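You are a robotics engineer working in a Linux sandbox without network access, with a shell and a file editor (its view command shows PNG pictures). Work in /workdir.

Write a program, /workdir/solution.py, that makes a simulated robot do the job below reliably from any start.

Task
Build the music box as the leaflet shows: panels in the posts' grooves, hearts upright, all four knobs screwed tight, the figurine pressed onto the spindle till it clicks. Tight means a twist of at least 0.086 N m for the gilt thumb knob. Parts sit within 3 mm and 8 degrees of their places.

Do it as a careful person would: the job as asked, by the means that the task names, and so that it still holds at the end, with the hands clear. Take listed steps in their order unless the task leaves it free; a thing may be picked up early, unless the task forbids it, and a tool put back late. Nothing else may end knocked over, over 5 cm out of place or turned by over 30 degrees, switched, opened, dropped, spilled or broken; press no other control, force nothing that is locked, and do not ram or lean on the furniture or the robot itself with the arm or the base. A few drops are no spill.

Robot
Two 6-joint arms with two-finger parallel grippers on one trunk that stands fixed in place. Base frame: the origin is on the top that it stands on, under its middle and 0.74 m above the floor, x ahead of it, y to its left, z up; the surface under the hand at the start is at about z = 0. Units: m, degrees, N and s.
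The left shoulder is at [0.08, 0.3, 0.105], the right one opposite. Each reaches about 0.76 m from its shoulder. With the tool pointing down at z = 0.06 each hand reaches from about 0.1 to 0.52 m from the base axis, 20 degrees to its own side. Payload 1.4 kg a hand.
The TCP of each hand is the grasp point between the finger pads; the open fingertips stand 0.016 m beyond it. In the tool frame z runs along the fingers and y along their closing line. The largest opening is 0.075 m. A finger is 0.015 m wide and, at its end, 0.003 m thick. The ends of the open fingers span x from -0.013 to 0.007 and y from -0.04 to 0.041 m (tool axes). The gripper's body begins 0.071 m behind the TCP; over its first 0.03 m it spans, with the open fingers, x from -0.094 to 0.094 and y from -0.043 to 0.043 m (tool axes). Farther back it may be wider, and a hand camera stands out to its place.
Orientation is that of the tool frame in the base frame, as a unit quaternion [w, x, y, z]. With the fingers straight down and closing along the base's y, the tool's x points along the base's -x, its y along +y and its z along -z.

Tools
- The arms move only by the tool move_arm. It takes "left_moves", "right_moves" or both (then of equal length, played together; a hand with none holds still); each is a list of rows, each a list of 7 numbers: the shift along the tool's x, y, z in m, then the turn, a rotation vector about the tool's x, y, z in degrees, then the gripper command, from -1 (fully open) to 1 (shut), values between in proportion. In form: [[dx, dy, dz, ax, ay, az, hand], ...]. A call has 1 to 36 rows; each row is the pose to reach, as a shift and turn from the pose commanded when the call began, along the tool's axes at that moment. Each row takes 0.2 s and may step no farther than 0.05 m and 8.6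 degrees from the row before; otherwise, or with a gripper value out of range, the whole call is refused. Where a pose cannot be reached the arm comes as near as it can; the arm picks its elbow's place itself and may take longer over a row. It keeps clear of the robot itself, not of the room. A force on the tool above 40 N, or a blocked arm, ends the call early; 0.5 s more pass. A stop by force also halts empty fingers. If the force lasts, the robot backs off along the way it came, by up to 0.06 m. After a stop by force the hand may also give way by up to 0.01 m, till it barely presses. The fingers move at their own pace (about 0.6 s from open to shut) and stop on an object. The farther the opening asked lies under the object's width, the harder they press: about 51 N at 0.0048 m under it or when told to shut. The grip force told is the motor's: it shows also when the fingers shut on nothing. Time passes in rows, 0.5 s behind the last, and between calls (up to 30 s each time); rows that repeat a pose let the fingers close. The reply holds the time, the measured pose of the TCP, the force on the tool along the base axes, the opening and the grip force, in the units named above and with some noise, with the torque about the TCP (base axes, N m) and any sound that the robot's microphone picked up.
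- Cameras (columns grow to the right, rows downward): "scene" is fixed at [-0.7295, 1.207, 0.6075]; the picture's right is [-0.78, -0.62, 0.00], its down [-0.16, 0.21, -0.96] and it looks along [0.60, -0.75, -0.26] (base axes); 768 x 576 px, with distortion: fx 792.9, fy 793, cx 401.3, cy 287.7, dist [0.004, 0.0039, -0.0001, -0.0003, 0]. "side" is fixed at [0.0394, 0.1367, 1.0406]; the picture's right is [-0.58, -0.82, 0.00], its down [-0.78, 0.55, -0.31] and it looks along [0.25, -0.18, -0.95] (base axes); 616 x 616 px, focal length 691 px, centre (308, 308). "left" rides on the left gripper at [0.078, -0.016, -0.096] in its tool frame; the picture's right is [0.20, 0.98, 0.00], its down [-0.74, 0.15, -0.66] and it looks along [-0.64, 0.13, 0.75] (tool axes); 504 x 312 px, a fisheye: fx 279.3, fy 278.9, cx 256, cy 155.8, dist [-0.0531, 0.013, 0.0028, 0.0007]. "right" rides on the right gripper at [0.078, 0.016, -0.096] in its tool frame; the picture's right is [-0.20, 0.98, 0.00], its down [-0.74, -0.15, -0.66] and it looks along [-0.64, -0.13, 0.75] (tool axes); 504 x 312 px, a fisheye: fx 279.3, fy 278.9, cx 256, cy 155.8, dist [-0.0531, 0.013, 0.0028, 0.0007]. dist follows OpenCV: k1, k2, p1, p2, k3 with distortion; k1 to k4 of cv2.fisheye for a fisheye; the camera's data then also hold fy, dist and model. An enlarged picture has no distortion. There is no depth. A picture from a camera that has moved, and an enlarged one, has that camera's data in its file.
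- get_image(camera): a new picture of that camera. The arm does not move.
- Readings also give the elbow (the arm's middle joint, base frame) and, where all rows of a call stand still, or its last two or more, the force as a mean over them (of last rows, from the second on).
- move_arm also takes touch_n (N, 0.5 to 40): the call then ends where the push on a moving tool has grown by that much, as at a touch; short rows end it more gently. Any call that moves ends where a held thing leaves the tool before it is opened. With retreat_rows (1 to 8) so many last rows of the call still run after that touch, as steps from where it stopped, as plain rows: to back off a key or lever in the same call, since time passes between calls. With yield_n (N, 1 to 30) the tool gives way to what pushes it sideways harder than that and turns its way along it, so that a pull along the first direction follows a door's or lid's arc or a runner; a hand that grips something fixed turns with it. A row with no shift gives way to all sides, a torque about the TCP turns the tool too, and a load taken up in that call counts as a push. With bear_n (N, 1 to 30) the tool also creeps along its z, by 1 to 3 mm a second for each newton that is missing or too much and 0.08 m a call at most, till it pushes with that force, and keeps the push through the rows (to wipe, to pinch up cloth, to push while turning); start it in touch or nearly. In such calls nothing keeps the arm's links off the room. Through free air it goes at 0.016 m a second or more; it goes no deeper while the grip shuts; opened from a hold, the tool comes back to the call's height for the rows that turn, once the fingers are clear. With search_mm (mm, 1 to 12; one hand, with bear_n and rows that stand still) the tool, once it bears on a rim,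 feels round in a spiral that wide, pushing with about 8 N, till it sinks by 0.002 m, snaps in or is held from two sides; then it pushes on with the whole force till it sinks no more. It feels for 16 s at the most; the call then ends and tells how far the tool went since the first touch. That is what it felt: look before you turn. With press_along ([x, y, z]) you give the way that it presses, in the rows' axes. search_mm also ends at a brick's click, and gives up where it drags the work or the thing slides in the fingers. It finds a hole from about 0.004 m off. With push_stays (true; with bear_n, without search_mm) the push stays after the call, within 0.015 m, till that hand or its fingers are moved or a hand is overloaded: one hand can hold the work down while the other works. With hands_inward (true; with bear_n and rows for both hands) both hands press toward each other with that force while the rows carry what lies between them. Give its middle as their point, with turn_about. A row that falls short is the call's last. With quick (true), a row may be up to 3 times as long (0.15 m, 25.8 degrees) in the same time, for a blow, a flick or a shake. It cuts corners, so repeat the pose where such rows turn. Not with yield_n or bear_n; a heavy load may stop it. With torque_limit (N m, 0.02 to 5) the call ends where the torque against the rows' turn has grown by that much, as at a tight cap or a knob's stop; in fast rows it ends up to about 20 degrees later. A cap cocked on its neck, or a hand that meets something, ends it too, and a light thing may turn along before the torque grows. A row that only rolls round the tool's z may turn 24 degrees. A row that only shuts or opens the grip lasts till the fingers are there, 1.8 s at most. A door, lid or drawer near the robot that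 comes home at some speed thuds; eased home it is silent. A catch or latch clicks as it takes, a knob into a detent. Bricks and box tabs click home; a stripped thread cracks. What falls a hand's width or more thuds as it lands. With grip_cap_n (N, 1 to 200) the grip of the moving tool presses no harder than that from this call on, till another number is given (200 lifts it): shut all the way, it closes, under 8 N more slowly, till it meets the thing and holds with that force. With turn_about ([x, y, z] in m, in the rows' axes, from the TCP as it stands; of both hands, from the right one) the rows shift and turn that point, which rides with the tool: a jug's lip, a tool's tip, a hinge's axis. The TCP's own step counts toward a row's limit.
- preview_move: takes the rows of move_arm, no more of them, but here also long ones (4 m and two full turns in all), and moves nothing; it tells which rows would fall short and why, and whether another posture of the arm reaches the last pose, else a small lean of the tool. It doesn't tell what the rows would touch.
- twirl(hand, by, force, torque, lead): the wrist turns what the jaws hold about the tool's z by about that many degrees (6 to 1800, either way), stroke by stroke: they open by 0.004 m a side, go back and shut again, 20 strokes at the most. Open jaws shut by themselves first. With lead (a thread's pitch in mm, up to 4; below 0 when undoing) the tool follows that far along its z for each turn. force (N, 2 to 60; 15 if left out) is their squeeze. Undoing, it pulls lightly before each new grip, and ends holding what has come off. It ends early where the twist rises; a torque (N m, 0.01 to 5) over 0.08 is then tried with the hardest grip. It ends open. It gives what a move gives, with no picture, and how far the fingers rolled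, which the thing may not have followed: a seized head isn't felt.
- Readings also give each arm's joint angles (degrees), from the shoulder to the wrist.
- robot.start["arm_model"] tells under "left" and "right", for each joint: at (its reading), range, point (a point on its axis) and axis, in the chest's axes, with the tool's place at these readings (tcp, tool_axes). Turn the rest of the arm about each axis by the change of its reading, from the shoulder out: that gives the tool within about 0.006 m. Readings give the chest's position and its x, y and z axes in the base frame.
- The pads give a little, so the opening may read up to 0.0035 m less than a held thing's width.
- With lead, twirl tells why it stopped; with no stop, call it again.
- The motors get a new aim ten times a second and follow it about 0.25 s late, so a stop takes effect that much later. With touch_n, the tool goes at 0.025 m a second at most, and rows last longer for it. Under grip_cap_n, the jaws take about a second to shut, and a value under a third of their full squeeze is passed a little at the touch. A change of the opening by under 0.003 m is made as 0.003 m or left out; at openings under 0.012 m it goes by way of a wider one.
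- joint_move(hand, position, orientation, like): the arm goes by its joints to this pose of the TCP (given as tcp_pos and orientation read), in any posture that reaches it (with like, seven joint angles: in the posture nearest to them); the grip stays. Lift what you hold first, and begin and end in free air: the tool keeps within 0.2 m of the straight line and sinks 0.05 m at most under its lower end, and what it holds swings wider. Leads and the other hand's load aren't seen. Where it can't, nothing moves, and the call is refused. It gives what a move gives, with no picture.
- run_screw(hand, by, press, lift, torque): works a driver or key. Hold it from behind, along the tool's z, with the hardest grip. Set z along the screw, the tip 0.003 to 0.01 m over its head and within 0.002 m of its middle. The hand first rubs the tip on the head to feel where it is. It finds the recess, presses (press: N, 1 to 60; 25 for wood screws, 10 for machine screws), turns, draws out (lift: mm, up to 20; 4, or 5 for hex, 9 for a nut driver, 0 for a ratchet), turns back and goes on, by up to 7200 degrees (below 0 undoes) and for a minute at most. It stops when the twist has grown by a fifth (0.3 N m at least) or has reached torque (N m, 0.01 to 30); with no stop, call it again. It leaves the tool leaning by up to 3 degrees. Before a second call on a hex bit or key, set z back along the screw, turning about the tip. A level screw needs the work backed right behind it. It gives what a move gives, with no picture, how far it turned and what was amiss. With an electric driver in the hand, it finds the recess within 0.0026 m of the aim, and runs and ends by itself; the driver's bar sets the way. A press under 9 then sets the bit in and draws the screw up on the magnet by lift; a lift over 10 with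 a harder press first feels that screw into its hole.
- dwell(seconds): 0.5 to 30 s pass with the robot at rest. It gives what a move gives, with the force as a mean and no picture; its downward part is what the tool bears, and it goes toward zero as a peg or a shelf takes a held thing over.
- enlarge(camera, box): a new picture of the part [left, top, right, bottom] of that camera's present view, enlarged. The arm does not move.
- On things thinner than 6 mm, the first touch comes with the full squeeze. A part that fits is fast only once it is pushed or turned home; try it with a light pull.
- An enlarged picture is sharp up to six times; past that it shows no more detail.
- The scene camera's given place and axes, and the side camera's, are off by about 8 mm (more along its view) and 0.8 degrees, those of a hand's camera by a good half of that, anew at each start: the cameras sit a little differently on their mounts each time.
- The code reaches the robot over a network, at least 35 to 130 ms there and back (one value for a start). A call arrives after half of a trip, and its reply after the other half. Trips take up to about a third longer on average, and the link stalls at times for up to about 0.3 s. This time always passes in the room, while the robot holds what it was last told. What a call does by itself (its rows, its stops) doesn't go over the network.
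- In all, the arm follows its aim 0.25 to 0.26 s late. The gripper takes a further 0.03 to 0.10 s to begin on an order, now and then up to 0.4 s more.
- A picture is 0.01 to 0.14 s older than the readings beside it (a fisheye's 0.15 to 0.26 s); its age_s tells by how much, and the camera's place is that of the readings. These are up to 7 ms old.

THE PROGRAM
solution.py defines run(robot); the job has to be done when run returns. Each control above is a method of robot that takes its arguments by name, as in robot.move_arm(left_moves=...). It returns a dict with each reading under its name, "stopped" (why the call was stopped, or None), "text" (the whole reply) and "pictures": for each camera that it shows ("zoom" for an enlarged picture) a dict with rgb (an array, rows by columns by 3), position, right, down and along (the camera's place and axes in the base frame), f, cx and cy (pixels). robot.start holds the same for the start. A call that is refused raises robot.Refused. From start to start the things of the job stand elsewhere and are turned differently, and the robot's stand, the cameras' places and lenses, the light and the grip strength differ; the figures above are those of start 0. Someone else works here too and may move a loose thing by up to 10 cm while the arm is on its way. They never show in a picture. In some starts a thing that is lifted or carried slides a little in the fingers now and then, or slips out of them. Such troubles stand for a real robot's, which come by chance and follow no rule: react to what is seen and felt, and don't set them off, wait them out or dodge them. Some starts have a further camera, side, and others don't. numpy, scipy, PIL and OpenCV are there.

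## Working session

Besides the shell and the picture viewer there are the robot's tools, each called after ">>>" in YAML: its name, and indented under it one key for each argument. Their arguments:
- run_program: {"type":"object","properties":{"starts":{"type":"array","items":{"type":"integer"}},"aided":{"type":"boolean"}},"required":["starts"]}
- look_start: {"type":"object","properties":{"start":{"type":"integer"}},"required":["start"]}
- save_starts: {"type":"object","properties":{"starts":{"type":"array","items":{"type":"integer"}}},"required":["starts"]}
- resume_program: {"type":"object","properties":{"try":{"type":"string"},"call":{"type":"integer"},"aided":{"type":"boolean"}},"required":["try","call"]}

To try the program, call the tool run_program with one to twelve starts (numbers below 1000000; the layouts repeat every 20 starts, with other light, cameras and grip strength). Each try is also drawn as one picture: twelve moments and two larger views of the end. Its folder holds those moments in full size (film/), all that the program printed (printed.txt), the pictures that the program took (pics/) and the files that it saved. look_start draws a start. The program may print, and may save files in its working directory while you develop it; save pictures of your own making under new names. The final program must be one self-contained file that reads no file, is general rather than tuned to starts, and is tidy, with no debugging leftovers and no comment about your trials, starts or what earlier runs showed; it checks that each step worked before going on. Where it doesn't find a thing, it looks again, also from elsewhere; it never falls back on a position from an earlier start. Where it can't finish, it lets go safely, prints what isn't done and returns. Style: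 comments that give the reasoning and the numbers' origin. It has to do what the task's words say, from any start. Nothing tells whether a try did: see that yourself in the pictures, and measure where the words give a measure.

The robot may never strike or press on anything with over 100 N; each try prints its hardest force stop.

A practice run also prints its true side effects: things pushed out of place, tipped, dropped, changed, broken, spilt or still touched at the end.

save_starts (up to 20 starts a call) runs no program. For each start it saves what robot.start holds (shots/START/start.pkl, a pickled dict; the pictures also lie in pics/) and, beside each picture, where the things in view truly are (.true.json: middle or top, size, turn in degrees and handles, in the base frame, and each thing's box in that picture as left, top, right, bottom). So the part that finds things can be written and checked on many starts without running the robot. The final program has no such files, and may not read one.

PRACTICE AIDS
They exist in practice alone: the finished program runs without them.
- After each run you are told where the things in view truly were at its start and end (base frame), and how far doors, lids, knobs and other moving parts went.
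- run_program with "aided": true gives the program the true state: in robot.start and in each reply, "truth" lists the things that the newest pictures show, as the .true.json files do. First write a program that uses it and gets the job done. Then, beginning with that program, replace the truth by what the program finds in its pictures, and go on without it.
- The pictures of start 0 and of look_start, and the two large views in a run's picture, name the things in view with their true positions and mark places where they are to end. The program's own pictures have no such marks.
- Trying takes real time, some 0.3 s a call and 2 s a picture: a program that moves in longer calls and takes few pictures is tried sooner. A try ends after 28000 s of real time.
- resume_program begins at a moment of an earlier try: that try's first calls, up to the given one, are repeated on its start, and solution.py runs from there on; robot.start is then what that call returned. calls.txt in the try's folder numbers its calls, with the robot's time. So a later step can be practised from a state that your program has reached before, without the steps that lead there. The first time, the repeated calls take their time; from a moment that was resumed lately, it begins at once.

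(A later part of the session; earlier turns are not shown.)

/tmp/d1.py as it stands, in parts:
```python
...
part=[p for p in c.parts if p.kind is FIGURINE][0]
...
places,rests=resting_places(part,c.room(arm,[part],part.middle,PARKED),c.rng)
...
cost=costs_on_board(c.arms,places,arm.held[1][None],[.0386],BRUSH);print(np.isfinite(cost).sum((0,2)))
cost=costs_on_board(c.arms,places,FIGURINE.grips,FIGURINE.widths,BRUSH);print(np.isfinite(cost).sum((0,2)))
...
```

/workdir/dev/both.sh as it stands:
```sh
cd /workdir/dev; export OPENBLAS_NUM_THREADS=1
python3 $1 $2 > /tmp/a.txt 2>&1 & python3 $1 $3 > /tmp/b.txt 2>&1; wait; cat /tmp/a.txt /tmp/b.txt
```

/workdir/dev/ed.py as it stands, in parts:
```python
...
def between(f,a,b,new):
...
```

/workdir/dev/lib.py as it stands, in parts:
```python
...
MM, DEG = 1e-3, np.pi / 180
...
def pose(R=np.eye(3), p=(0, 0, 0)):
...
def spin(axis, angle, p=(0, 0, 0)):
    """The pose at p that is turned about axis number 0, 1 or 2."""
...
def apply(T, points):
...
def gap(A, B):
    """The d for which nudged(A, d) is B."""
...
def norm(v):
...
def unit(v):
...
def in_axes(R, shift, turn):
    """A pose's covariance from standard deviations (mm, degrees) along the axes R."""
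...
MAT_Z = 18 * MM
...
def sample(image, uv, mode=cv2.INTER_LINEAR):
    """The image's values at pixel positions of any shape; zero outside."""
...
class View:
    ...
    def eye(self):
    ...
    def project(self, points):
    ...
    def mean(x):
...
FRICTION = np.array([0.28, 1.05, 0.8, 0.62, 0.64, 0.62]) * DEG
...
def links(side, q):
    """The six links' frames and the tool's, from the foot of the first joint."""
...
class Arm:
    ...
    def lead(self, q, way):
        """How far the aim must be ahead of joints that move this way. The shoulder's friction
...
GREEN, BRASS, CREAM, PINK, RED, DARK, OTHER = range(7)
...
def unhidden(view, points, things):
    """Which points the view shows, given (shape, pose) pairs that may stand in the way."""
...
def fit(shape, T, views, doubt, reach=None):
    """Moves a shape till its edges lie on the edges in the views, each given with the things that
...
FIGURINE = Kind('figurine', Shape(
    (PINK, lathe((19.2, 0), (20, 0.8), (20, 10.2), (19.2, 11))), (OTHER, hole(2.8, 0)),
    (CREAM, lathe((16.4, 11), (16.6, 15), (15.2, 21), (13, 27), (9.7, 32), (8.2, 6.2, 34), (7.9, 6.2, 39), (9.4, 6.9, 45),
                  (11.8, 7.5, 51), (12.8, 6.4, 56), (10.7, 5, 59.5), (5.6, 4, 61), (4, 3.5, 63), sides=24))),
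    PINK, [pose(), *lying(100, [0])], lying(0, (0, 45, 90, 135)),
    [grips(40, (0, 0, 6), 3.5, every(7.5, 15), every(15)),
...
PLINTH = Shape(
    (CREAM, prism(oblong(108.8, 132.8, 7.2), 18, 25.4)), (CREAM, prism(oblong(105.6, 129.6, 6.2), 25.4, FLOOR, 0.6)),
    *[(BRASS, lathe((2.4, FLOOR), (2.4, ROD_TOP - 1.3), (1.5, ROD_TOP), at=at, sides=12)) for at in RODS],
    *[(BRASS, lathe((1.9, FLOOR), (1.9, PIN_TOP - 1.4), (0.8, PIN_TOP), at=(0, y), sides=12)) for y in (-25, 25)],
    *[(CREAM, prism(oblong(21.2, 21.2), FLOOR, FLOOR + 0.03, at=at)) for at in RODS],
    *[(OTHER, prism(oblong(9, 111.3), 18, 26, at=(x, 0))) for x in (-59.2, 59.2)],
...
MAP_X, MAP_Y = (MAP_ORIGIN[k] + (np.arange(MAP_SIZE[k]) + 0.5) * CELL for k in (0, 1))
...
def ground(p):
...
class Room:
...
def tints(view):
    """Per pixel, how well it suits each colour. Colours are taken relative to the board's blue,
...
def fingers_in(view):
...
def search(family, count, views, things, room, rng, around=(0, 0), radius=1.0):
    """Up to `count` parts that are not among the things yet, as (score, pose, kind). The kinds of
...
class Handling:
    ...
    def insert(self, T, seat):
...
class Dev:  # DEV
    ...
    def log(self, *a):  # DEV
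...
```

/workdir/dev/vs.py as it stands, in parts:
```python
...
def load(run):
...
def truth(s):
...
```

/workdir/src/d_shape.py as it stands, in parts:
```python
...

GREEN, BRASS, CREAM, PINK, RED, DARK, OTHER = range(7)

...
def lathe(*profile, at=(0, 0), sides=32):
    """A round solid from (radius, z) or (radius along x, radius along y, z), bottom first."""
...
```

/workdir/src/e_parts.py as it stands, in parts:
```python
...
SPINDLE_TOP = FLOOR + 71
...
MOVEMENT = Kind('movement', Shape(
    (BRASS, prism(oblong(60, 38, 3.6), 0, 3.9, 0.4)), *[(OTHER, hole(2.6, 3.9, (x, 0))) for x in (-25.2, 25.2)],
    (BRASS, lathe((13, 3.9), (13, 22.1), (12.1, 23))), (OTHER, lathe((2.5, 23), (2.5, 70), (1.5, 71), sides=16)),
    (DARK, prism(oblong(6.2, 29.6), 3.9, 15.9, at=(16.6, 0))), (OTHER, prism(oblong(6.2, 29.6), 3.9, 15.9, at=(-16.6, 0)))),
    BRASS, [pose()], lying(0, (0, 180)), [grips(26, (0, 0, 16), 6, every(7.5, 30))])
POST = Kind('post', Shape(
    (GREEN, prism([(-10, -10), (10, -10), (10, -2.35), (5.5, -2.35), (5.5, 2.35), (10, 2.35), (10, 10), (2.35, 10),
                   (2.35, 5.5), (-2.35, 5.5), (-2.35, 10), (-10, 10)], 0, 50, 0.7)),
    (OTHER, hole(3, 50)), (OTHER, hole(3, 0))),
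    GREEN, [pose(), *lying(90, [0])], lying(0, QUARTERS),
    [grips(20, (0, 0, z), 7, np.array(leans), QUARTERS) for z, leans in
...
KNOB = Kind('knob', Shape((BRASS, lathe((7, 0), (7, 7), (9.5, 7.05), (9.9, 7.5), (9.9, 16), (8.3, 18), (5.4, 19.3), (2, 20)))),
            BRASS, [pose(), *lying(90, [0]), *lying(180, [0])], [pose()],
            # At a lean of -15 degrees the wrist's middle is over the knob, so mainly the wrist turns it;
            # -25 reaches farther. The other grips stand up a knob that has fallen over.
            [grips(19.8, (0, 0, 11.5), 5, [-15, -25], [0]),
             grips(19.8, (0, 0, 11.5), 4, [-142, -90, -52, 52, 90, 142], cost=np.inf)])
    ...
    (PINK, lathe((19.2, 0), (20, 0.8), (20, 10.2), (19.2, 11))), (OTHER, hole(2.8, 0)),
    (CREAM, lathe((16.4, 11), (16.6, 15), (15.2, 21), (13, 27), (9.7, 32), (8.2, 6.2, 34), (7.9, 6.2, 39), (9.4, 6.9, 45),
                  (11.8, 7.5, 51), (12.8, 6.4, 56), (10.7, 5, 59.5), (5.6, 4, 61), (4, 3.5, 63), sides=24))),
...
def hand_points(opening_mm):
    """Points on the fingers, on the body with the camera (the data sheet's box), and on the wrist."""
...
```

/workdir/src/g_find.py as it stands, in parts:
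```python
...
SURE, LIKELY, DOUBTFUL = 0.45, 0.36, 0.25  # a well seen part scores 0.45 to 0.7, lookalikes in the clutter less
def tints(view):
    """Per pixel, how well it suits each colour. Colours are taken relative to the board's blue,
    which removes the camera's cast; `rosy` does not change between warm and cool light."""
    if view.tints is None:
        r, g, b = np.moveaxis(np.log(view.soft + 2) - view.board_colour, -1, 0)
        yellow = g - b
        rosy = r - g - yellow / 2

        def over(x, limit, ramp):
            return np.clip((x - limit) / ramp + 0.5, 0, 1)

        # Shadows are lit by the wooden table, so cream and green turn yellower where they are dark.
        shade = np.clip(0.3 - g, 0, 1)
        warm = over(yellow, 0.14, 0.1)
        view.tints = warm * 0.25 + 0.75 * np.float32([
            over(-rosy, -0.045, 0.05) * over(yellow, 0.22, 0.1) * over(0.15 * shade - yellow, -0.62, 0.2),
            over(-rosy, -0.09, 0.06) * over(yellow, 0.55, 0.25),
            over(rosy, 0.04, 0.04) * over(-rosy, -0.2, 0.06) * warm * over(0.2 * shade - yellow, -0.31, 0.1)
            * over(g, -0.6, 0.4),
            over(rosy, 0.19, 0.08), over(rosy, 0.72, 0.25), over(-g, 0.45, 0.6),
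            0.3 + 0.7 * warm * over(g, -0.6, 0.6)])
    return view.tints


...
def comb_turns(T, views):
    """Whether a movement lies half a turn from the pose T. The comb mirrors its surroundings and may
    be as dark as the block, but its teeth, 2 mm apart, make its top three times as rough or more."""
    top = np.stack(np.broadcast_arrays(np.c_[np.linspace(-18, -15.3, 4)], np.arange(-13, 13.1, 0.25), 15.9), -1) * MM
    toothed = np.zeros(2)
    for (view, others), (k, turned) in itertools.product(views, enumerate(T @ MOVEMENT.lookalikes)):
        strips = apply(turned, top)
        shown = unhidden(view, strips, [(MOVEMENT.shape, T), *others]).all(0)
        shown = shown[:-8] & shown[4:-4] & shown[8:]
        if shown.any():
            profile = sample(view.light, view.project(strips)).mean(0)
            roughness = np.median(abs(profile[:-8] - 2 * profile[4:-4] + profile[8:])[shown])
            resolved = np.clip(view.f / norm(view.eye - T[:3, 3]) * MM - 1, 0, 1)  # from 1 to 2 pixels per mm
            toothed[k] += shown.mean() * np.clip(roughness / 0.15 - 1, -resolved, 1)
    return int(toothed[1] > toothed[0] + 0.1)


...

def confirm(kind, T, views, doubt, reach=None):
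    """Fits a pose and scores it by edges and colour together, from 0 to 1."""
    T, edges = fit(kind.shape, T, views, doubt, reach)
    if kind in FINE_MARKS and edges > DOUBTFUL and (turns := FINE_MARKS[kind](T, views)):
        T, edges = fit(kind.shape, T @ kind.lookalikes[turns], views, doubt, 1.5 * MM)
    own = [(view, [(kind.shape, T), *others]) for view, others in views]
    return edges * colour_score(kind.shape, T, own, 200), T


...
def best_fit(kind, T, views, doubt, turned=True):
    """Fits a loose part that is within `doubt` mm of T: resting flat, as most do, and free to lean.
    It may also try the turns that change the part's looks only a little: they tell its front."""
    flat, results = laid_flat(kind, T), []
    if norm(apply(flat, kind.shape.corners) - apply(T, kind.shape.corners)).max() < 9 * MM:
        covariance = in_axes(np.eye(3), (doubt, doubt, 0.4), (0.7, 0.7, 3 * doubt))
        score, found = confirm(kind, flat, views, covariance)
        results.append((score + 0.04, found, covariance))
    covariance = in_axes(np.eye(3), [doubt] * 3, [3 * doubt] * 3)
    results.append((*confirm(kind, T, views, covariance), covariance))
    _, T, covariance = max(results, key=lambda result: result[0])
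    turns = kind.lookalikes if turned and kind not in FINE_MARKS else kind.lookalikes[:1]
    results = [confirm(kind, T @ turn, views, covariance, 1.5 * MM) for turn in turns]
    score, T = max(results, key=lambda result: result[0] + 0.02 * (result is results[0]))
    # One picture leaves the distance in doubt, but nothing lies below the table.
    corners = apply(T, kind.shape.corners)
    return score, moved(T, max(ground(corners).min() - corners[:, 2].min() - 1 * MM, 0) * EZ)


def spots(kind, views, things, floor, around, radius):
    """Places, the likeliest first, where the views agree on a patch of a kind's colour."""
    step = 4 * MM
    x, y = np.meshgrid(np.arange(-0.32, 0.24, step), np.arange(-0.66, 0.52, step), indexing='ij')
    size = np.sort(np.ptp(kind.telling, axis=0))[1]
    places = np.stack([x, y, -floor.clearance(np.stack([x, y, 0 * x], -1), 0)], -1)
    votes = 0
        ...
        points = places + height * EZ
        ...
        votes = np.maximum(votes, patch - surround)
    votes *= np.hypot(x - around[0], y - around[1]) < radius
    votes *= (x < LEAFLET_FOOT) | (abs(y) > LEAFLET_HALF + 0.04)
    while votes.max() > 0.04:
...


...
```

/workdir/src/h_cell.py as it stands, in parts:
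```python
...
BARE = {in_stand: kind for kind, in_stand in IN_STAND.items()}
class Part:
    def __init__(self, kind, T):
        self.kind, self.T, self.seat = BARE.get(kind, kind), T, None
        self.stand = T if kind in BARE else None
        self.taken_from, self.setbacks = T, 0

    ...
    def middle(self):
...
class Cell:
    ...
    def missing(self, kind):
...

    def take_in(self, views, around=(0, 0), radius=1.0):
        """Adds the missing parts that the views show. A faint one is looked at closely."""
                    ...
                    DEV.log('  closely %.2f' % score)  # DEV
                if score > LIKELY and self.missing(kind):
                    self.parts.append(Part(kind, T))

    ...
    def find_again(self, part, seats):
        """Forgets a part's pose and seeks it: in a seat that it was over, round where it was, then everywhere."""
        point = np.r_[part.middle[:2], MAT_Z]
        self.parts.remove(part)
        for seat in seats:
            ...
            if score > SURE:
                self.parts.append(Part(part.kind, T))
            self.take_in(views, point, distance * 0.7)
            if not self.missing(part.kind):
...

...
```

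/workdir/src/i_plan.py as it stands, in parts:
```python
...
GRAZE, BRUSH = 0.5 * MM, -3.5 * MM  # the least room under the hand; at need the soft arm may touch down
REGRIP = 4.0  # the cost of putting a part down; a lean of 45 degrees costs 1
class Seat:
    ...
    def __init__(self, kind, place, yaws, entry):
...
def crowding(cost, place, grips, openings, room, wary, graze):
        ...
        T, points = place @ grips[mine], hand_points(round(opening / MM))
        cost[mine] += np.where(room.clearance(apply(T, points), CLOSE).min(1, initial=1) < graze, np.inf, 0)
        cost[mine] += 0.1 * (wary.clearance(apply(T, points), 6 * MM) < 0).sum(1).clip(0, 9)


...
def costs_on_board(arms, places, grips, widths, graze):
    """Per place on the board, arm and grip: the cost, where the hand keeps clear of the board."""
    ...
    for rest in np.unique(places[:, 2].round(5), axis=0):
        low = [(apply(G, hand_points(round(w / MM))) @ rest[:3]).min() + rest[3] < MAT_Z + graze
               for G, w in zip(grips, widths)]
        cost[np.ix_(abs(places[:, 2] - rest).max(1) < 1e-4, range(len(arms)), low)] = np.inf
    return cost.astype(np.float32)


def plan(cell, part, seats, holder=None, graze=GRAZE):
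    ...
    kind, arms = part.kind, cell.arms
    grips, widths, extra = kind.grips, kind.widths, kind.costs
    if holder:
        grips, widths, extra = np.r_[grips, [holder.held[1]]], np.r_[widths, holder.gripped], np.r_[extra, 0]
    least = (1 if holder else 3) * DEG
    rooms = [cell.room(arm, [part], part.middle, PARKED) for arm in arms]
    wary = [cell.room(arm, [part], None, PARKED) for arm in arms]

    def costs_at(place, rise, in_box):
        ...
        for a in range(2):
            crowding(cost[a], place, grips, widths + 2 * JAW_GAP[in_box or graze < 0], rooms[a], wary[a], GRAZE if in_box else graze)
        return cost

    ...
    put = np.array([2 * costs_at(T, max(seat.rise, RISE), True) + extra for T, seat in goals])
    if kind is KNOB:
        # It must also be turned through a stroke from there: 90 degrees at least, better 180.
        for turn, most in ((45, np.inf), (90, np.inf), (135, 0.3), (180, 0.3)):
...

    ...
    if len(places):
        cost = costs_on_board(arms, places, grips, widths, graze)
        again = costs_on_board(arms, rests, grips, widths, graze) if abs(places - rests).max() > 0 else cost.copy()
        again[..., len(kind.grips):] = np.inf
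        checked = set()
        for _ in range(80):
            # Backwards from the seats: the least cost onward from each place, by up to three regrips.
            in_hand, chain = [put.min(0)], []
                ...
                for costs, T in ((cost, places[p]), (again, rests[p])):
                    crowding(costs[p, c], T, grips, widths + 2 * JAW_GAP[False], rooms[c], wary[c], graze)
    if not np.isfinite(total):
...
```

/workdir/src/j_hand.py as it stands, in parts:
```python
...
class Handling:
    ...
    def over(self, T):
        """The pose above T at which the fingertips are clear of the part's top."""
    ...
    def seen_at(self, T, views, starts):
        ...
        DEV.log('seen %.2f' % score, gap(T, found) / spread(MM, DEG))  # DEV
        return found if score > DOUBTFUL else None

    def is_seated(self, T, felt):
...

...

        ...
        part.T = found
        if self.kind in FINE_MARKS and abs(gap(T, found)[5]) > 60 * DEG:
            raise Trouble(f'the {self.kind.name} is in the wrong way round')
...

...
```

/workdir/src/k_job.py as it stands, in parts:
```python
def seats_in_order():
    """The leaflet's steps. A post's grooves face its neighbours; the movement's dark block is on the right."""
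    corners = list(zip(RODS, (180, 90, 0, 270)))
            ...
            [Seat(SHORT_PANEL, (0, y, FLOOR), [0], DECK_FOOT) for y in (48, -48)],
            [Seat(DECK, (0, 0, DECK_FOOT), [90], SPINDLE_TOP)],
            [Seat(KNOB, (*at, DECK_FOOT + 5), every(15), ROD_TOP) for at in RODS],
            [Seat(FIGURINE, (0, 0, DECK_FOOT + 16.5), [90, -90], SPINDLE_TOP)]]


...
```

```bash
cd /workdir/dev; cat > /tmp/d7.py <<'EOF'
import sys;sys.path.insert(0,'/workdir/dev')
from vs import *
np.set_printoptions(precision=2)
data=pickle.load(open('/tmp/fa.pkl','rb'))+pickle.load(open('/tmp/fb.pkl','rb'))
Ls={};rows=[];S=FIGURINE.shape
for run,k,s,T in data:
    if s<.2: continue
    v=Ls.setdefault(run,None) or load(run);Ls[run]=v;v=v[k]
    P=apply(T,S.skin);w=np.maximum((unit(v.eye-P)*(S.skin_normal@T[:3,:3].T)).sum(-1),0)*unhidden(v,P,[(S,T),fingers_in(v)])
    uv=v.project(P);t=tints(v);z=S.skin[:,2]/MM
    r,g,b=np.moveaxis(np.log(sample(v.soft,uv)+2)-v.board_colour,-1,0)
    row=[]
    for m,cs in ((S.skin_colour==PINK,(PINK,)),((S.skin_colour==CREAM)&(z<32),(CREAM,OTHER)),(z>32,(CREAM,OTHER))):
        row+=[np.average(sample(t[c],uv)[m],weights=w[m]+1e-9) for c in cs]+[np.average(x[m],weights=w[m]+1e-9) for x in (g,g-b,r-g-(g-b)/2)]
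    e=fit(S,T,[(v,[fingers_in(v)])],in_axes(np.eye(3),(1,1,1),(1,1,3)),1*MM)[1]
    rows.append(row+[e])
rows=np.array(rows)
print('base: pink g y rosy | skirt: cream other g y rosy | torso: cream other g y rosy | edges')
for q in (2,10,50,90,98): print(np.percentile(rows,q,axis=0))
EOF
python3 /tmp/d7.py
```

```text
base: pink g y rosy | skirt: cream other g y rosy | torso: cream other g y rosy | edges
[ 0.83 -1.42  0.12  0.37  0.25  0.5  -1.12  0.21  0.14  0.27  0.49 -1.28  0.23  0.12  0.51]
[ 0.86 -0.99  0.13  0.39  0.29  0.74 -0.62  0.23  0.15  0.33  0.66 -0.79  0.25  0.13  0.53]
[ 0.97 -0.53  0.25  0.43  0.65  0.93 -0.24  0.36  0.17  0.51  0.89 -0.38  0.41  0.15  0.6 ]
[1.   0.04 0.37 0.46 0.92 1.   0.26 0.47 0.2  0.94 1.   0.27 0.49 0.18 0.67]
[1.   0.27 0.41 0.47 0.97 1.   0.42 0.51 0.22 0.98 1.   0.42 0.53 0.21 0.72]
```

```bash
cd /workdir; cat > /tmp/e1.py <<'EOF'
import sys
sys.path.insert(0,'dev'); from ed import *
sub('d_shape.py',"GREEN, BRASS, CREAM, PINK, RED, DARK, OTHER = range(7)","GREEN, BRASS, CREAM, BEIGE, PINK, RED, DARK, OTHER = range(8)")
sub('e_parts.py',"(CREAM, lathe((16.4, 11)","(BEIGE, lathe((16.4, 11)")
sub('g_find.py',"            over(rosy, 0.19, 0.08), over(rosy, 0.72","            over(rosy, 0.09, 0.05) * over(-rosy, -0.26, 0.06) * warm * over(-yellow, -0.6, 0.15),\n            over(rosy, 0.19, 0.08), over(rosy, 0.72")
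# fine marks give quarter turns
sub('g_find.py','''"""Whether a movement lies half a turn from the pose T. The comb mirrors its surroundings and may
    be as dark as the block, but its teeth, 2 mm apart, make its top three times as rough or more."""''','''"""The same for a movement's comb. It mirrors its surroundings and may be as dark as the block
    opposite, but its teeth, 2 mm apart, make its top three times as rough or more."""''')
between('g_find.py',"    return int(toothed[1] > toothed[0] + 0.1)","def confirm(",'''    return 2 * (toothed[1] > toothed[0] + 0.1)


def button_turns(T, views):
    """The same for the figurine's four buttons. They make the middle of its front redder than the
    sides by 30 % or more; on its back that is 6 % at most."""
    z = np.arange(37, 50.6, 0.5)
    front = np.stack(np.broadcast_arrays(np.c_[np.linspace(-5, 5, 21)], np.interp(z, (39, 51), (7, 8.3)), z), -1) * MM
    buttoned = np.zeros(2)
    for (view, others), (k, turned) in itertools.product(views, enumerate(T @ FIGURINE.twins)):
        strips = apply(turned, front)
        facing = unit(view.eye - strips.mean((0, 1))) @ turned[:3, 1] > 0.3
        if facing and unhidden(view, strips, [(FIGURINE.shape, T), *others]).mean() > 0.75:
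            r, g, _ = np.log(sample(view.soft, view.project(strips)) + 4).mean(1).T
            buttoned[k] += np.clip(((r - g)[4:-4].max() - np.median(r - g)) / 0.14 - 1, -1, 1)
    return 2 * (buttoned[1] > buttoned[0] + 0.3)


FINE_MARKS = {POST: groove_turns, MOVEMENT: comb_turns, FIGURINE: button_turns}


''')
sub('g_find.py',"T @ kind.lookalikes[turns], views","T @ spin(2, turns * 90 * DEG), views")
sub('g_find.py',"turned and kind not in FINE_MARKS else","turned and kind not in (POST, MOVEMENT) else")
sub('k_job.py',"[90, -90], SPINDLE_TOP)","[90], SPINDLE_TOP)")
sub('k_job.py','''A post's grooves face its neighbours; the movement's dark block is on the right."""''','''A post's grooves face its neighbours, the movement's dark block is on
    the right, and the figurine's buttons are in front."""''')
sub('j_hand.py',"        if self.kind in FINE_MARKS and abs(gap(T, found)[5]) > 60 * DEG:","        if self.kind in (POST, MOVEMENT) and abs(gap(T, found)[5]) > 60 * DEG:")
sub('j_hand.py',"        return found if score > DOUBTFUL else None","        return min(found @ self.kind.twins, key=lambda F: norm(gap(T, F)[3:])) if score > DOUBTFUL else None")
# second-best twins, per-grip graze
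sub('i_plan.py',"""    if kind is KNOB:
        # It must also be turned""","""    if kind in (POST, FIGURINE):  # upside down, or back to front, they fit too, but only at need
        put[1::2] += 3 * REGRIP
    if kind is KNOB:
        # It must also be turned""")
sub('i_plan.py',"""    grips, widths, extra = kind.grips, kind.widths, kind.costs
    if holder:
        grips, widths, extra = np.r_[grips, [holder.held[1]]], np.r_[widths, holder.gripped], np.r_[extra, 0]
""","""    grips, widths, extra = kind.grips, kind.widths, kind.costs
    allowed = np.zeros(len(grips))
    if holder:  # the grip as it has come out may be a little deeper than planned
        grips, widths = np.r_[grips, [holder.held[1]]], np.r_[widths, holder.gripped]
        extra, allowed = np.r_[extra, 0], np.r_[allowed, 2 * MM]
""")
sub('i_plan.py',"wary[a], GRAZE if in_box else graze)","wary[a],\n                     (GRAZE if in_box else graze) - allowed)")
sub('i_plan.py',"cost = costs_on_board(arms, places, grips, widths, graze)","cost = costs_on_board(arms, places, grips, widths, graze - allowed)")
sub('i_plan.py',"again = costs_on_board(arms, rests, grips, widths, graze) if","again = costs_on_board(arms, rests, grips, widths, graze - allowed) if")
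sub('i_plan.py',"rooms[c], wary[c], graze)","rooms[c], wary[c], graze - allowed)")
sub('i_plan.py',"< graze, np.inf, 0)","< graze[mine], np.inf, 0)")
sub('i_plan.py',"""        low = [(apply(G, hand_points(round(w / MM))) @ rest[:3]).min() + rest[3] < MAT_Z + graze
               for G, w in zip(grips, widths)]
        cost[np.ix_(abs(places[:, 2] - rest).max(1) < 1e-4, range(len(arms)), low)] = np.inf""","""        lowest = [(apply(G, hand_points(round(w / MM))) @ rest[:3]).min() for G, w in zip(grips, widths)]
        low = lowest + rest[3] < MAT_Z + graze
        cost[np.ix_(abs(places[:, 2] - rest).max(1) < 1e-4, range(len(arms)), low)] = np.inf""")
sub('i_plan.py',"""        for _ in range(80):
""","""        for tries in range(81):
            if tries == 80:
                cost[list(set(range(len(places))) - checked)] = np.inf
""")
# foot first
sub('h_cell.py',"""    def __init__(self, kind, T):
        self.kind, self.T, self.seat = BARE.get(kind, kind), T, None
""","""    def __init__(self, kind, T, came_from=None):
        if kind is POST and abs(T[2, 2]) < 0.9:
            # Both ends look the same. It has toppled away from where it stood, which was on the board.
            stood = (0, T[1, 3]) if came_from is None else came_from[:2]
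            T = min(T @ POST.twins, key=lambda twin: norm(twin[:2, 3] - stood))
        self.kind, self.T, self.seat = BARE.get(kind, kind), T, None
""")
sub('h_cell.py',"    def take_in(self, views, around=(0, 0), radius=1.0):","    def take_in(self, views, around=None, radius=None):")
sub('h_cell.py',"""                if score > LIKELY and self.missing(kind):
                    self.parts.append(Part(kind, T))""","""                if score > LIKELY and self.missing(kind):
                    self.parts.append(Part(kind, T, around))""")
sub('h_cell.py',"        point = np.r_[part.middle[:2], MAT_Z]\n        self.parts.remove(part)","        point = np.r_[part.T[:2, 3], MAT_Z]\n        self.parts.remove(part)")
sub('h_cell.py',"                self.parts.append(Part(part.kind, T))\n            self.take_in","                self.parts.append(Part(part.kind, T, T[:3, 3]))\n            self.take_in")
sub('g_find.py',"    votes *= np.hypot(x - around[0], y - around[1]) < radius\n","    if around is not None:\n        votes *= np.hypot(x - around[0], y - around[1]) < radius\n")
sub('g_find.py',"around=(0, 0), radius=1.0):","around=None, radius=None):")
EOF
python3 /tmp/e1.py; python3 build.py; python3 /tmp/d1.py 2>&1 | head -8; sh dev/both.sh sim.py "4 5 6 10 1 2 3" "16 17 104 105 106 117"; cat dev/f4.py | head -40
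```

```text
825
left [ -94.1 -163.8   18. ] [-0. -0.  1.]
[-3.  -3.  17.1] 14.699338078303846 0.008470467588006514
0 None
-0.3 None
-0.6 None
-1 None
(576, 4, 4)
4: ||p L16>10 R50>39 |f R14>14 R40>43 R14>14 9s
5: ||p R9>9 L50>39 |f R0>0 R40>43 R14>14 9s
6: ||p L0>0 L40>49 L19>19  8s
10: |p L10>10 L40>50 R19>19  8s
1: ||f R0>0 R40>44 L15>14 8s
2: ||f R0>0 R40>44 R7>7 9s
3: ||f R8>14 L40>44 R14>14 8s
16: |p R40>50 R9>9 |f R0>0 R40>44 R14>14 9s
17: |p R40>50 R9>9 |f R13>20 R40>43 R7>7 9s
104:|p R2>30 L40>50 R9>9 |f R0>0 R40>44 R7>7 10s
105:|p R30>30 L40>50 R19>19 |f R0>0 R40>44 R7>7 9s
106:|p R0>0 R40>50 R9>9  8s
117:|p R40>50 R9>9 |f R13>20 R40>43 R7>7 9s
from vs import *
import time,os,lib
rng=np.random.default_rng(0)
H=np.float32(ground(np.stack(np.meshgrid(MAP_X,MAP_Y,indexing='ij'),-1)))
run=sys.argv[1];kind=eval(sys.argv[2]);q=np.array(eval(sys.argv[3]))*MM
s=int(run.split('start')[1]);V=load(run);views=[V[k] for k in range(16)]
for h in ('left','right'):
    c=np.median([v.board_colour for v in views if v.name==h and v.blue.mean()>.15],0)
    for v in views:
        if v.name==h:v.board_colour=c
things=[(PLINTH,pose())];room=Room(H,things)
for i,spot in enumerate(itertools.islice(spots(kind,views,things,(0,0),1),40)):
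    if norm(spot[:2]-q[:2])>0.04: continue
    seen=showing(views,spot,things)
    for rep in range(4):
        line=''
        for T in guesses(kind,spot,seen,room,rng):
            sc,U,_=confirm(kind, T, seen, np.diag(spread(3 * MM, 12 * DEG) ** 2), 0.2 * kind.shape.radius);line+=' | c%.2f s%.2f %s %d'%(colour_score(kind.shape,T,seen),sc,(apply(U,kind.shape.middle[None])[0]/MM).round(),np.arccos(U[2,2])/DEG)
        print(i,(spot[:2]/MM).round(),line)
seen=showing(views,q,things);sheet([crop(v,v.rgb,POST.shape,pose(p=q-(0,0,.025)),300) for v,_ in seen],4,'a.png')
```

```bash
cd /workdir/dev; cat > f5.py <<'EOF'
from vs import *
import time
H=np.float32(ground(np.stack(np.meshgrid(MAP_X,MAP_Y,indexing='ij'),-1)))
for run in sys.argv[1:]:
    rng=np.random.default_rng(0);s=int(run.split('start')[1]);V=load(run);views=[V[k] for k in range(16)]
    for h in ('left','right'):
        c=np.median([v.board_colour for v in views if v.name==h and v.blue.mean()>.15],0)
        for v in views:
            if v.name==h:v.board_colour=c
    things=[(PLINTH,pose())];room=Room(H,things);t=time.time()
    q=[p for k,p,_,_ in truth(s) if k is FIGURINE][0]
    r=search([FIGURINE],3,views,things,room,rng)
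    print(run,' '.join('%.2f@%d'%(sc,norm(apply(T,FIGURINE.shape.middle[None])[0]-q)/MM) for sc,T,_ in r),'%.0fs'%(time.time()-t),flush=True)
EOF
cd ..; timeout 560 sh dev/both.sh f5.py "032_start21 032_start32 032_start38 032_start37 032_start56 032_start27 031_start2" "030_start45 030_start46 030_start50 030_start36 027_start24 031_start9 026_start0"
```

```text
032_start21 0.61@0 22s
032_start32 0.62@0 19s
032_start38 0.53@0 21s
032_start37 0.26@589 21s
032_start56 0.59@0 20s
032_start27  21s
031_start2 0.60@0 20s
030_start45 0.57@0 23s
030_start46 0.62@0 21s
030_start50 0.48@0 19s
030_start36 0.56@0 20s
027_start24 0.48@0 19s
031_start9 0.52@0 21s
026_start0 0.57@0 22s
```

```bash
cd /workdir; sed -n '96,118p' runs/032_start37/log.txt | cut -c1-330; echo; awk '/\[9[5-9]\]|\[10[0-5]\]/' runs/032_start38/log.txt | cut -c1-150
```

```text
[38] feel 0.66 [-0.4  1.5  0.  -1.1 -0.2  0.8]
[38] == plan post right 0.7 seat lean 10 > 10 t=283
[39] feel 0.65 [-0.  -0.1  0.1  0.1  0.   0. ]
[40] plinth [-0.3  0.2 -0.2  0.1  0.1 -0. ]
[40] not settled [ 0.3 -0.7 -5.8 -0.3 -1.3  0.1]
[40] not settled [ 3.3  0.5  0.2  0.3 -1.9  0.1]
[40] engage: sank -2.0 off [ 1.1  1.9  0.2 -1.9  0.6] [-5.7 -1.6 -4.2]
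[40] engage: sank -6.2 off [ 6.4  0.6 -0.5 -3.4  0.5] [-4.  -0.4 -2.3]
[41] feel 0.65 [ 0.  -0.2 -0.   0.2  0.  -0.1]
[42] plinth [-0.3  0.1 -0.1  0.1  0.1 -0. ]
[42] not settled [ -4.3  -2.1 -14.5  -1.3   1.1   0.1]
[42] short [ 1.8 -0.9  4.5 -3.1  2.1  1.2] [4.4 0.9 2. ] t: 324.9
left_tcp_pos: [0.2789, 0.4281, 0.2497]
left_orientation: [0.244, -0.25, 0.934, 0.069]
left_ft_force: [-0.4, -0.1, 0.6]
left_mean force: [-0.17, -0.92, -0.07]
left_ft_torque: [-0.03, 0.01, 0.0]
left_gripper_width: 0.0479
left_gripper_force: 0.0
left_joint angles: [-30.2, -14.8, 0.0, 90.1, 75
[42] !! trouble Trouble('the right arm stopped: it fell short')
[42] == plan post right 0.6 seat lean 13 > 10 t=328
[43] feel 0.66 [-0.  -0.1  0.1  0.1  0.   0. ]

[95] seen 0.50 [-0.1  0.5 -0.7 -0.6 -0.7  1.3]
[95] state 567
[95] == plan knob right 1.8 seat lean 25 > 25 t=1186
[96] spot knob 0.62 [ 0.   0.3  0.6 -1.4 -1.4 -0.7]
[96] settled after 0 [-0.1  1.7  0.2 -1.1 -1.5  0.5]
[96] settled after 2 [-1.  -1.2  0.6  0.2 -0.1  0. ]
[96] closed 18.7 of 19.8 60.1
[97] feel 0.71 [-0.6  0.4  0.6 -0.4 -1.2  0.5]
[97] == plan knob right 1.7 seat lean 27 > 24 t=1204
[98] feel 0.66 [-0.1  0.   0.1 -0.1  0.6  0.1]
[99] plinth [ 0.5 -0.1 -0.1  0.1 -0.1 -0.2]
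[99] settled after 3 [-1.4  1.1 -0.6  1.2 -0.8  0.2]
[99] settled after 7 [-0.2 -0.1 -0.   0.9 -0.3  0.1]
[99] engage: sank 4.1 off [-0.1 -0.   1.3 -0.7  0.1] [-8.3 -7.2 -2.6]
[99] span 26.0 -102.0 height 87.11158587928334
[99] settled after 3 [-0.2  0.3  2.1  0.8 -0.1 -0.2]
[99] settled after 1 [ 0.2 -0.2 -1.5 -0.2 -0.1 -0.1]
[99] settled after 2 [-1.5 -2.1  0.4  0.3 -0.   0.6]
[99] settled after 3 [-0.4  0.  -1.1  0.3  0.1 -0.3]
[99] settled after 1 [-0.5 -0.6 -0.3  0.1 -0.  -0.5]
[99] not settled [ 1.7  2.5  5.9  1.3 -0.9  0. ]
[99] not settled [-2.5 -2.6 -5.3 -0.4  0.5  0.4]
[99] settled after 3 [-1.  -0.8 -1.7  0.2  0.3 -0.3]
[99] settled after 3 [ 0.9  1.  -1.   0.3 -0.3  0.5]
[99] settled after 1 [-0.6  0.2 -1.7 -0.2  0.4 -0.3]
[99] not settled [ 0.4  0.2  4.5  0.8 -0.6 -0. ]
[99] not settled [ -4.4  -4.7 -11.4  -1.6   1.2   0.3]
[99] not settled [ 0.2 -2.6 -7.9 -0.8  1.2 -0.8]
[99] !! trouble Lost('the knob has come off its rod')
[103] find_in 0.69 [35.8 48.8 83.9]
[103] state 687
[103] == plan knob left 0.5 seat lean 15 > 15 t=1422
[103] settled after 0 [ 0.7 -0.6  0.  -0.2 -0.3  0.3]
[103] settled after 1 [ 0.4 -0.5  0.1  0.1  0.3 -0.2]
[103] closed 18.7 of 19.8 60.0
[104] feel 0.68 [ 0.7  0.4  0.1 -0.5 -1.1  0.2]
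[104] span 46.0 -180.0 height 84.32959729419694
[104] settled after 0 [ 0.4 -0.4 -0.1  0.3  0.3  0.4]
[104] settled after 0 [0.3 0.1 0.1 0.4 0.3 0.4]
[104] settled after 0 [ 0.6  0.5 -0.6  0.3  0.1  0.4]
[104] settled after 0 [-0.7  0.7 -1.   0.3  0.1  0.3]
[104] settled after 0 [ 1.2 -0.4 -1.4  0.4  0.2  0.3]
[104] settled after 0 [0.6 0.4 0.1 0.4 0.2 0.4]
[104] settled after 0 [ 1.2 -0.5 -0.7  0.5  0.2  0.2]
[104] settled after 0 [ 1.   1.  -0.2  0.5  0.3  0.2]
[104] settled after 0 [0.2 0.7 0.3 0.2 0.3 0.2]
[104] settled after 0 [ 1.1  0.5 -0.2  0.4  0.1  0.3]
[105] seen 0.55 [-0.1  0.8 -0.8 -0.2  0.3  1.4]
[105] settled after 0 [ 1.   0.4 -0.2  0.4  0.   0.5]
[105] tighten 5.072641443657258 stopped in row 3 (left hand): the torque grew by the amount asked; the commanded pose is now the measured one [0.02, 0
[105] settled after 2 [-0.4  1.2 -0.2  0.6  0.3 -3.3]
[105] last [0.04, -0.08, 0.25] 33.2
```

```bash
cd /workdir; grep "figurine\|closely" runs/032_start37/log.txt | head -3; grep "figurine\|closely" runs/032_start27/log.txt | head -3; sed -n '150,185p' runs/032_start37/calls.txt | cut -c1-110 | head -40; python3 - <<'EOF'
import numpy as np
np.set_printoptions(precision=1,suppress=True,linewidth=200)
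for run in ('032_start37',):
    rows=[l.split() for l in open('/workdir/runs/%s/lead.txt'%run)]
    D=np.array([r[2:] for r in rows],float)
    way,am,mo,st,bi,le=np.split(D,6,1)
    bad=np.flatnonzero(abs(am-le).max(1)>1.6);print(bad)
    for i in range(bad[0]-5,bad[0]+22): print(i,rows[i][:2],way[i].astype(int),'res',am[i]-le[i],'bias',bi[i],'q',mo[i])
EOF
```

```text
[15] found figurine 0.48 [ -35.9 -427.9   26.3]
[105] == plan figurine right 11.2 regrip lean 4 > 21 t=1413
[106] spot figurine 0.48 [ 0.3 -1.5 -0.6  1.  -0.8 -1. ]
[15] found figurine 0.43 [ -39.3 -471.5   13.5]
[19]   closely 0.42
[113] == plan figurine right 11.0 regrip lean 9 > 15 t=1326
150 287.5 s enlarge
151 287.6 s enlarge
152 289.2 s move_arm
153 290.8 s move_arm
154 292.4 s move_arm
155 294.7 s move_arm
156 296.3 s move_arm
157 297.9 s move_arm
158 299.4 s move_arm
159 301.0 s move_arm
160 302.6 s move_arm
161 304.1 s move_arm
162 305.8 s move_arm
163 307.3 s move_arm
164 308.9 s move_arm
165 310.5 s move_arm
166 312.0 s move_arm
167 316.0 s move_arm
168 317.4 s move_arm
169 317.4 s enlarge
170 317.5 s enlarge
171 319.1 s move_arm
172 320.7 s move_arm
173 322.3 s move_arm
174 324.9 s move_arm
175 325.7 s move_arm
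176 326.5 s move_arm
177 328.6 s move_arm
178 329.6 s joint_move
179 331.6 s move_arm
180 331.7 s enlarge
181 331.8 s enlarge
182 333.3 s move_arm
183 334.9 s move_arm
184 336.4 s move_arm
185 338.0 s move_arm
[ 22  23  24  25  27  28  33  34  35  36  37  38  40  41  42  43  44  45  46  47  48  51  52  56  57  58  59  60 157 158 168]
17 ['right', '0'] [ 0  0  0  0 -1 -1] res [ 0.1 -0.6  0.3 -0.3 -0.   0. ] bias [-0.   0.  -0.2  0.   0.1 -0.1] q [ 39.9  42.5  60.1  64.1 103.3  45. ]
18 ['right', '1'] [ 0  1 -1  1  0  0] res [ 0.1  0.3  0.2 -0.1 -0.4 -0.3] bias [-0.   0.  -0.2  0.   0.  -0. ] q [ 39.8  42.9  51.9  71.6 103.3  45. ]
19 ['right', '1'] [ 1 -1  1 -1  0  1] res [ 0.1 -0.2  0.2 -0.2  0.5  0. ] bias [-0.   0.1 -0.1  0.   0.  -0. ] q [ 50.2   0.8 100.5  66.5 104.   48.2]
20 ['right', '1'] [ 1  0  0  0  0 -1] res [ 0.  -0.6  0.5 -0.4  0.2 -0.1] bias [ 0.  -0.  -0.  -0.1  0.  -0. ] q [ 50.3   0.9 100.5  66.5 104.   48.4]
21 ['right', '0'] [ 0 -1 -1  1  0 -1] res [ 0.1 -0.4 -0.3  0.5  0.   0.4] bias [ 0.1 -0.  -0.  -0.1  0.  -0.1] q [ 50.1   1.  109.2  57.5 104.   47.9]
22 ['right', '0'] [ 1  1  1 -1 -1  1] res [ 0.8  2.1  2.2 -2.6 -0.1  0.5] bias [ 0.  -0.1 -0.1  0.1  0.   0. ] q [ 62.  -20.5 142.3  58.6  87.6  57.1]
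23 ['right', '0'] [ 1  1  1 -1  0 -1] res [ 0.2  1.9  2.2 -2.4 -0.3  0.3] bias [ 0.2  0.1  0.1 -0.1 -0.   0.2] q [ 62.8 -20.5 142.3  58.5  87.6  57.3]
24 ['right', '0'] [ 1  1  1 -1  0 -1] res [ 0.5  0.7  2.  -1.7 -0.2  0. ] bias [ 0.3  0.4  0.4 -0.4 -0.   0.3] q [ 62.4 -19.3 142.4  57.8  87.6  57.5]
25 ['right', '0'] [ 1  1  1 -1  0  0] res [ 0.4  0.7  1.8 -1.4 -0.1 -0.4] bias [ 0.6  0.7  0.7 -0.7 -0.   0.3] q [ 62.6 -19.2 142.7  57.5  87.6  57.5]
26 ['right', '1'] [-1 -1 -1  1  0 -1] res [ 0.1  0.   1.5 -0.6 -0.1 -0.1] bias [ 0.8  1.   1.  -1.  -0.   0.3] q [ 62.2 -21.2 135.5  66.1  87.6  57.4]
27 ['right', '1'] [ 1  1  1 -1  1 -1] res [ 0.6  1.5  2.3 -2.  -0.2 -0.1] bias [ 0.4  0.5  0.6 -0.6 -0.   0.2] q [ 69.5  25.4  86.   67.9  88.2 -65.4]
28 ['right', '0'] [-1 -1 -1  1  0 -1] res [ 0.2  0.2  2.9 -1.8  0.  -0. ] bias [ 0.6  0.7  0.8 -0.8 -0.1  0.1] q [ 69.3  25.1  76.5  75.8  88.1 -65.5]
29 ['left', '0'] [-1  1  1 -1 -1 -1] res [ 0.  -0.3  0.   0.2  0.1  0.2] bias [0. 0. 0. 0. 0. 0.] q [ 61.9 -14.7 144.7  11.6 101.   15. ]
30 ['left', '1'] [-1 -1 -1  1 -1 -1] res [-0.   0.1 -0.6  0.2  0.1  0. ] bias [ 0.  -0.1  0.   0.1  0.   0.1] q [ 61.8 -18.  140.2  19.8 100.9  14.8]
31 ['left', '1'] [-1  1  1 -1 -1  1] res [ 0.  -0.   0.3 -0.6 -0.5 -0.1] bias [-0.  -0.  -0.1  0.1  0.   0. ] q [ 36.4   8.9 133.7  30.9  41.6 101.9]
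32 ['left', '0'] [-1 -1 -1  1  0 -1] res [ 0.  -0.1 -0.6  0.5  0.  -0. ] bias [ 0.  -0.   0.  -0.1 -0.1  0. ] q [ 36.2   4.6 131.2  37.7  41.4 101.6]
33 ['right', '0'] [ 1  0  0  1  0 -1] res [ 1.   1.2  2.5 -2.1  0.3  0.2] bias [ 0.2  0.2  0.2 -0.2 -0.   0. ] q [62.  12.  92.3 77.9 98.1 92.8]
34 ['right', '0'] [ 1  1  0 -1  0  1] res [ 0.7  0.6  2.3 -1.8  0.2  0.3] bias [ 0.5  0.2  0.2 -0.5 -0.   0.1] q [62.4 12.  91.2 78.1 98.  93. ]
35 ['right', '0'] [ 1  1  0  1  0 -1] res [ 0.3  0.5  3.1 -1.8  0.1 -0.1] bias [ 0.8  0.5  0.2 -0.8 -0.   0.3] q [62.8 12.9 89.3 79.2 98.1 93.2]
36 ['right', '0'] [1 0 1 1 0 0] res [ 0.1  0.7  3.4 -1.5  0.  -0.4] bias [ 0.9  0.7  0.2 -1.1 -0.   0.2] q [63.  12.8 88.5 78.3 98.1 93.3]
37 ['right', '0'] [ 1  1  1 -1  1  1] res [-0.   0.7  2.8 -1.5 -0.1 -0.2] bias [ 0.9  0.7  0.5 -1.2 -0.   0.2] q [63.2 13.8 98.6 67.4 98.3 93.6]
38 ['right', '0'] [0 1 0 1 0 0] res [ 0.1  0.7  1.8 -1.4  0.2  0.3] bias [ 0.9  0.9  0.7 -1.2 -0.   0.1] q [63.2 15.9 98.5 70.4 98.4 93.5]
39 ['right', '0'] [ 0  1  0 -1  1  0] res [ 0.2  0.9  1.3 -1.  -0.   0.1] bias [ 0.9  1.2  0.7 -1.2 -0.   0.1] q [63.1 15.9 98.1 70.  98.3 93.5]
40 ['right', '0'] [ 0  1  1 -1  0  0] res [ 0.   0.2  2.3 -1.3  0.3  0. ] bias [ 0.9  1.2  0.7 -1.2 -0.1  0.1] q [63.2 14.2 99.2 67.3 98.3 93.6]
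41 ['right', '1'] [-1 -1 -1  1  0 -1] res [ 0.2 -0.3  2.2 -1.   0.3  0.1] bias [ 0.9  1.2  1.  -1.2 -0.1  0.1] q [62.7 13.8 91.  75.  98.2 93.2]
42 ['right', '1'] [1 0 0 1 1 0] res [ 1.1 -0.4  2.2 -1.5  1.5 -0.1] bias [ 0.5  0.6  0.6 -0.6 -0.   0.1] q [23.3  8.5 84.1 80.9 91.6 23.1]
43 ['right', '1'] [ 1  1  0 -1  1 -1] res [ 0.5 -0.1  2.3 -1.4  1.1  0.3] bias [ 0.8  0.6  0.6 -0.9  0.3  0.1] q [23.9  8.9 82.9 81.2 92.1 23.1]
```

```bash
cd /workdir/dev; cat > lead.py <<'EOF'
from vs import *
import glob
np.set_printoptions(precision=1,suppress=True,linewidth=200)
allx=[]
for run in sorted(sum((glob.glob('/workdir/runs/%s*'%r) for r in sys.argv[1:]),[])):
    rows=[l.split() for l in open(run+'/lead.txt')]
    D=np.array([r[2:] for r in rows],float);way,am,mo,st,bi,le=np.split(D,6,1)
    ex=[]
    for i in range(len(D)):
        f=links(1,mo[i]*DEG);reach=norm(f[5][:2,3]+.07*f[5][:2,2])-.02
        band=FRICTION/DEG;band[1]=.1+2.8*reach;mid=np.zeros(6);mid[1]=.4-1.8*reach
        ex.append((abs(am[i]-mid)-band).max())
    ex=np.array(ex);allx.append(ex);prev={};out=[]
    for i,r in enumerate(rows):
        if ex[i]>1.2 and i-prev.get(r[0],-99)>12: out.append('%d%s q%s ex%.1f n%d'%(i,r[0][0],mo[i].round().astype(int).tolist(),ex[i],sum(ex[j]>1.2 for j in range(i,min(i+60,len(ex))) if rows[j][0]==r[0])))
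        if ex[i]>1.2: prev[r[0]]=i
    print(run[-11:],len(ex),'; '.join(out))
print(np.histogram(np.concatenate(allx),np.r_[-9,np.arange(0,2.1,.2),9])[0])
EOF
python3 lead.py 032 030
```

```text
030_start36 385 27l q[92, 2, 144, 32, 137, -86] ex2.4 n38; 117l q[1, 5, 109, 63, 74, -88] ex2.0 n27; 211l q[44, 34, 57, 72, 74, -44] ex1.6 n2; 251l q[44, 34, 56, 72, 74, -44] ex1.6 n2; 272l q[44, 34, 57, 71, 74, -44] ex1.2 n1; 335l q[44, 33, 58, 71, 73, -44] ex1.3 n1
030_start45 288 3r q[34, 58, 21, 87, 96, 25] ex2.3 n1; 15l q[59, 20, 109, 61, 83, 53] ex1.3 n8; 77l q[5, 23, 88, 68, 68, -84] ex2.0 n36; 175l q[48, 34, 60, 76, 103, 47] ex1.6 n1; 185r q[68, 45, 53, 48, 76, -15] ex1.3 n2; 218r q[35, 4, 97, 66, 93, 12] ex1.4 n1
030_start46 178 115r q[48, 17, 87, 60, 83, -23] ex2.6 n5; 143l q[44, 2, 108, 50, 98, 24] ex2.6 n7; 160l q[34, 22, 82, 63, 94, 22] ex1.8 n3
030_start50 168 118r q[37, 3, 99, 63, 95, 13] ex1.5 n7
032_start21 214 118r q[48, 20, 84, 64, 85, -22] ex1.3 n3; 132r q[41, 33, 65, 70, 85, -23] ex1.6 n2; 134l q[62, 48, 56, 59, 74, -35] ex1.6 n7; 154l q[43, 4, 106, 53, 102, 26] ex2.4 n6; 175l q[34, 26, 77, 68, 98, 26] ex1.6 n2
032_start27 133 52r q[45, 53, 39, 59, 62, -39] ex1.6 n7; 94r q[34, 3, 105, 58, 82, -23] ex2.0 n6
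032_start32 217 145r q[47, 20, 84, 65, 84, -17] ex1.6 n7; 175r q[53, 28, 74, 57, 79, -20] ex1.4 n4; 195l q[36, 21, 82, 61, 96, 23] ex1.7 n3; 198r q[21, 13, 126, 60, 130, -43] ex1.4 n3
032_start37 255 22r q[62, -21, 142, 59, 88, 57] ex2.5 n34; 157r q[24, 3, 104, 61, 82, -22] ex1.4 n3; 205l q[36, 28, 108, 63, 48, 67] ex1.3 n2; 223l q[32, 28, 108, 68, 53, 57] ex1.3 n1
032_start38 220 0r q[67, 57, 27, 72, 110, 41] ex5.3 n3; 112r q[49, 18, 86, 62, 83, -23] ex2.5 n15; 134l q[43, 5, 94, 60, 85, -13] ex1.6 n4; 156r q[46, 54, 27, 87, 66, -67] ex4.0 n21; 185l q[36, 18, 86, 57, 95, 23] ex1.7 n3; 204r q[-21, -1, 136, 46, 45, 88] ex1.3 n2
032_start56 176 117r q[43, 9, 97, 58, 84, -22] ex2.3 n6; 161l q[25, 34, 79, 65, 74, -94] ex1.2 n1
[199 569 607 327 130  67  58  40  32  45  33 127]
```

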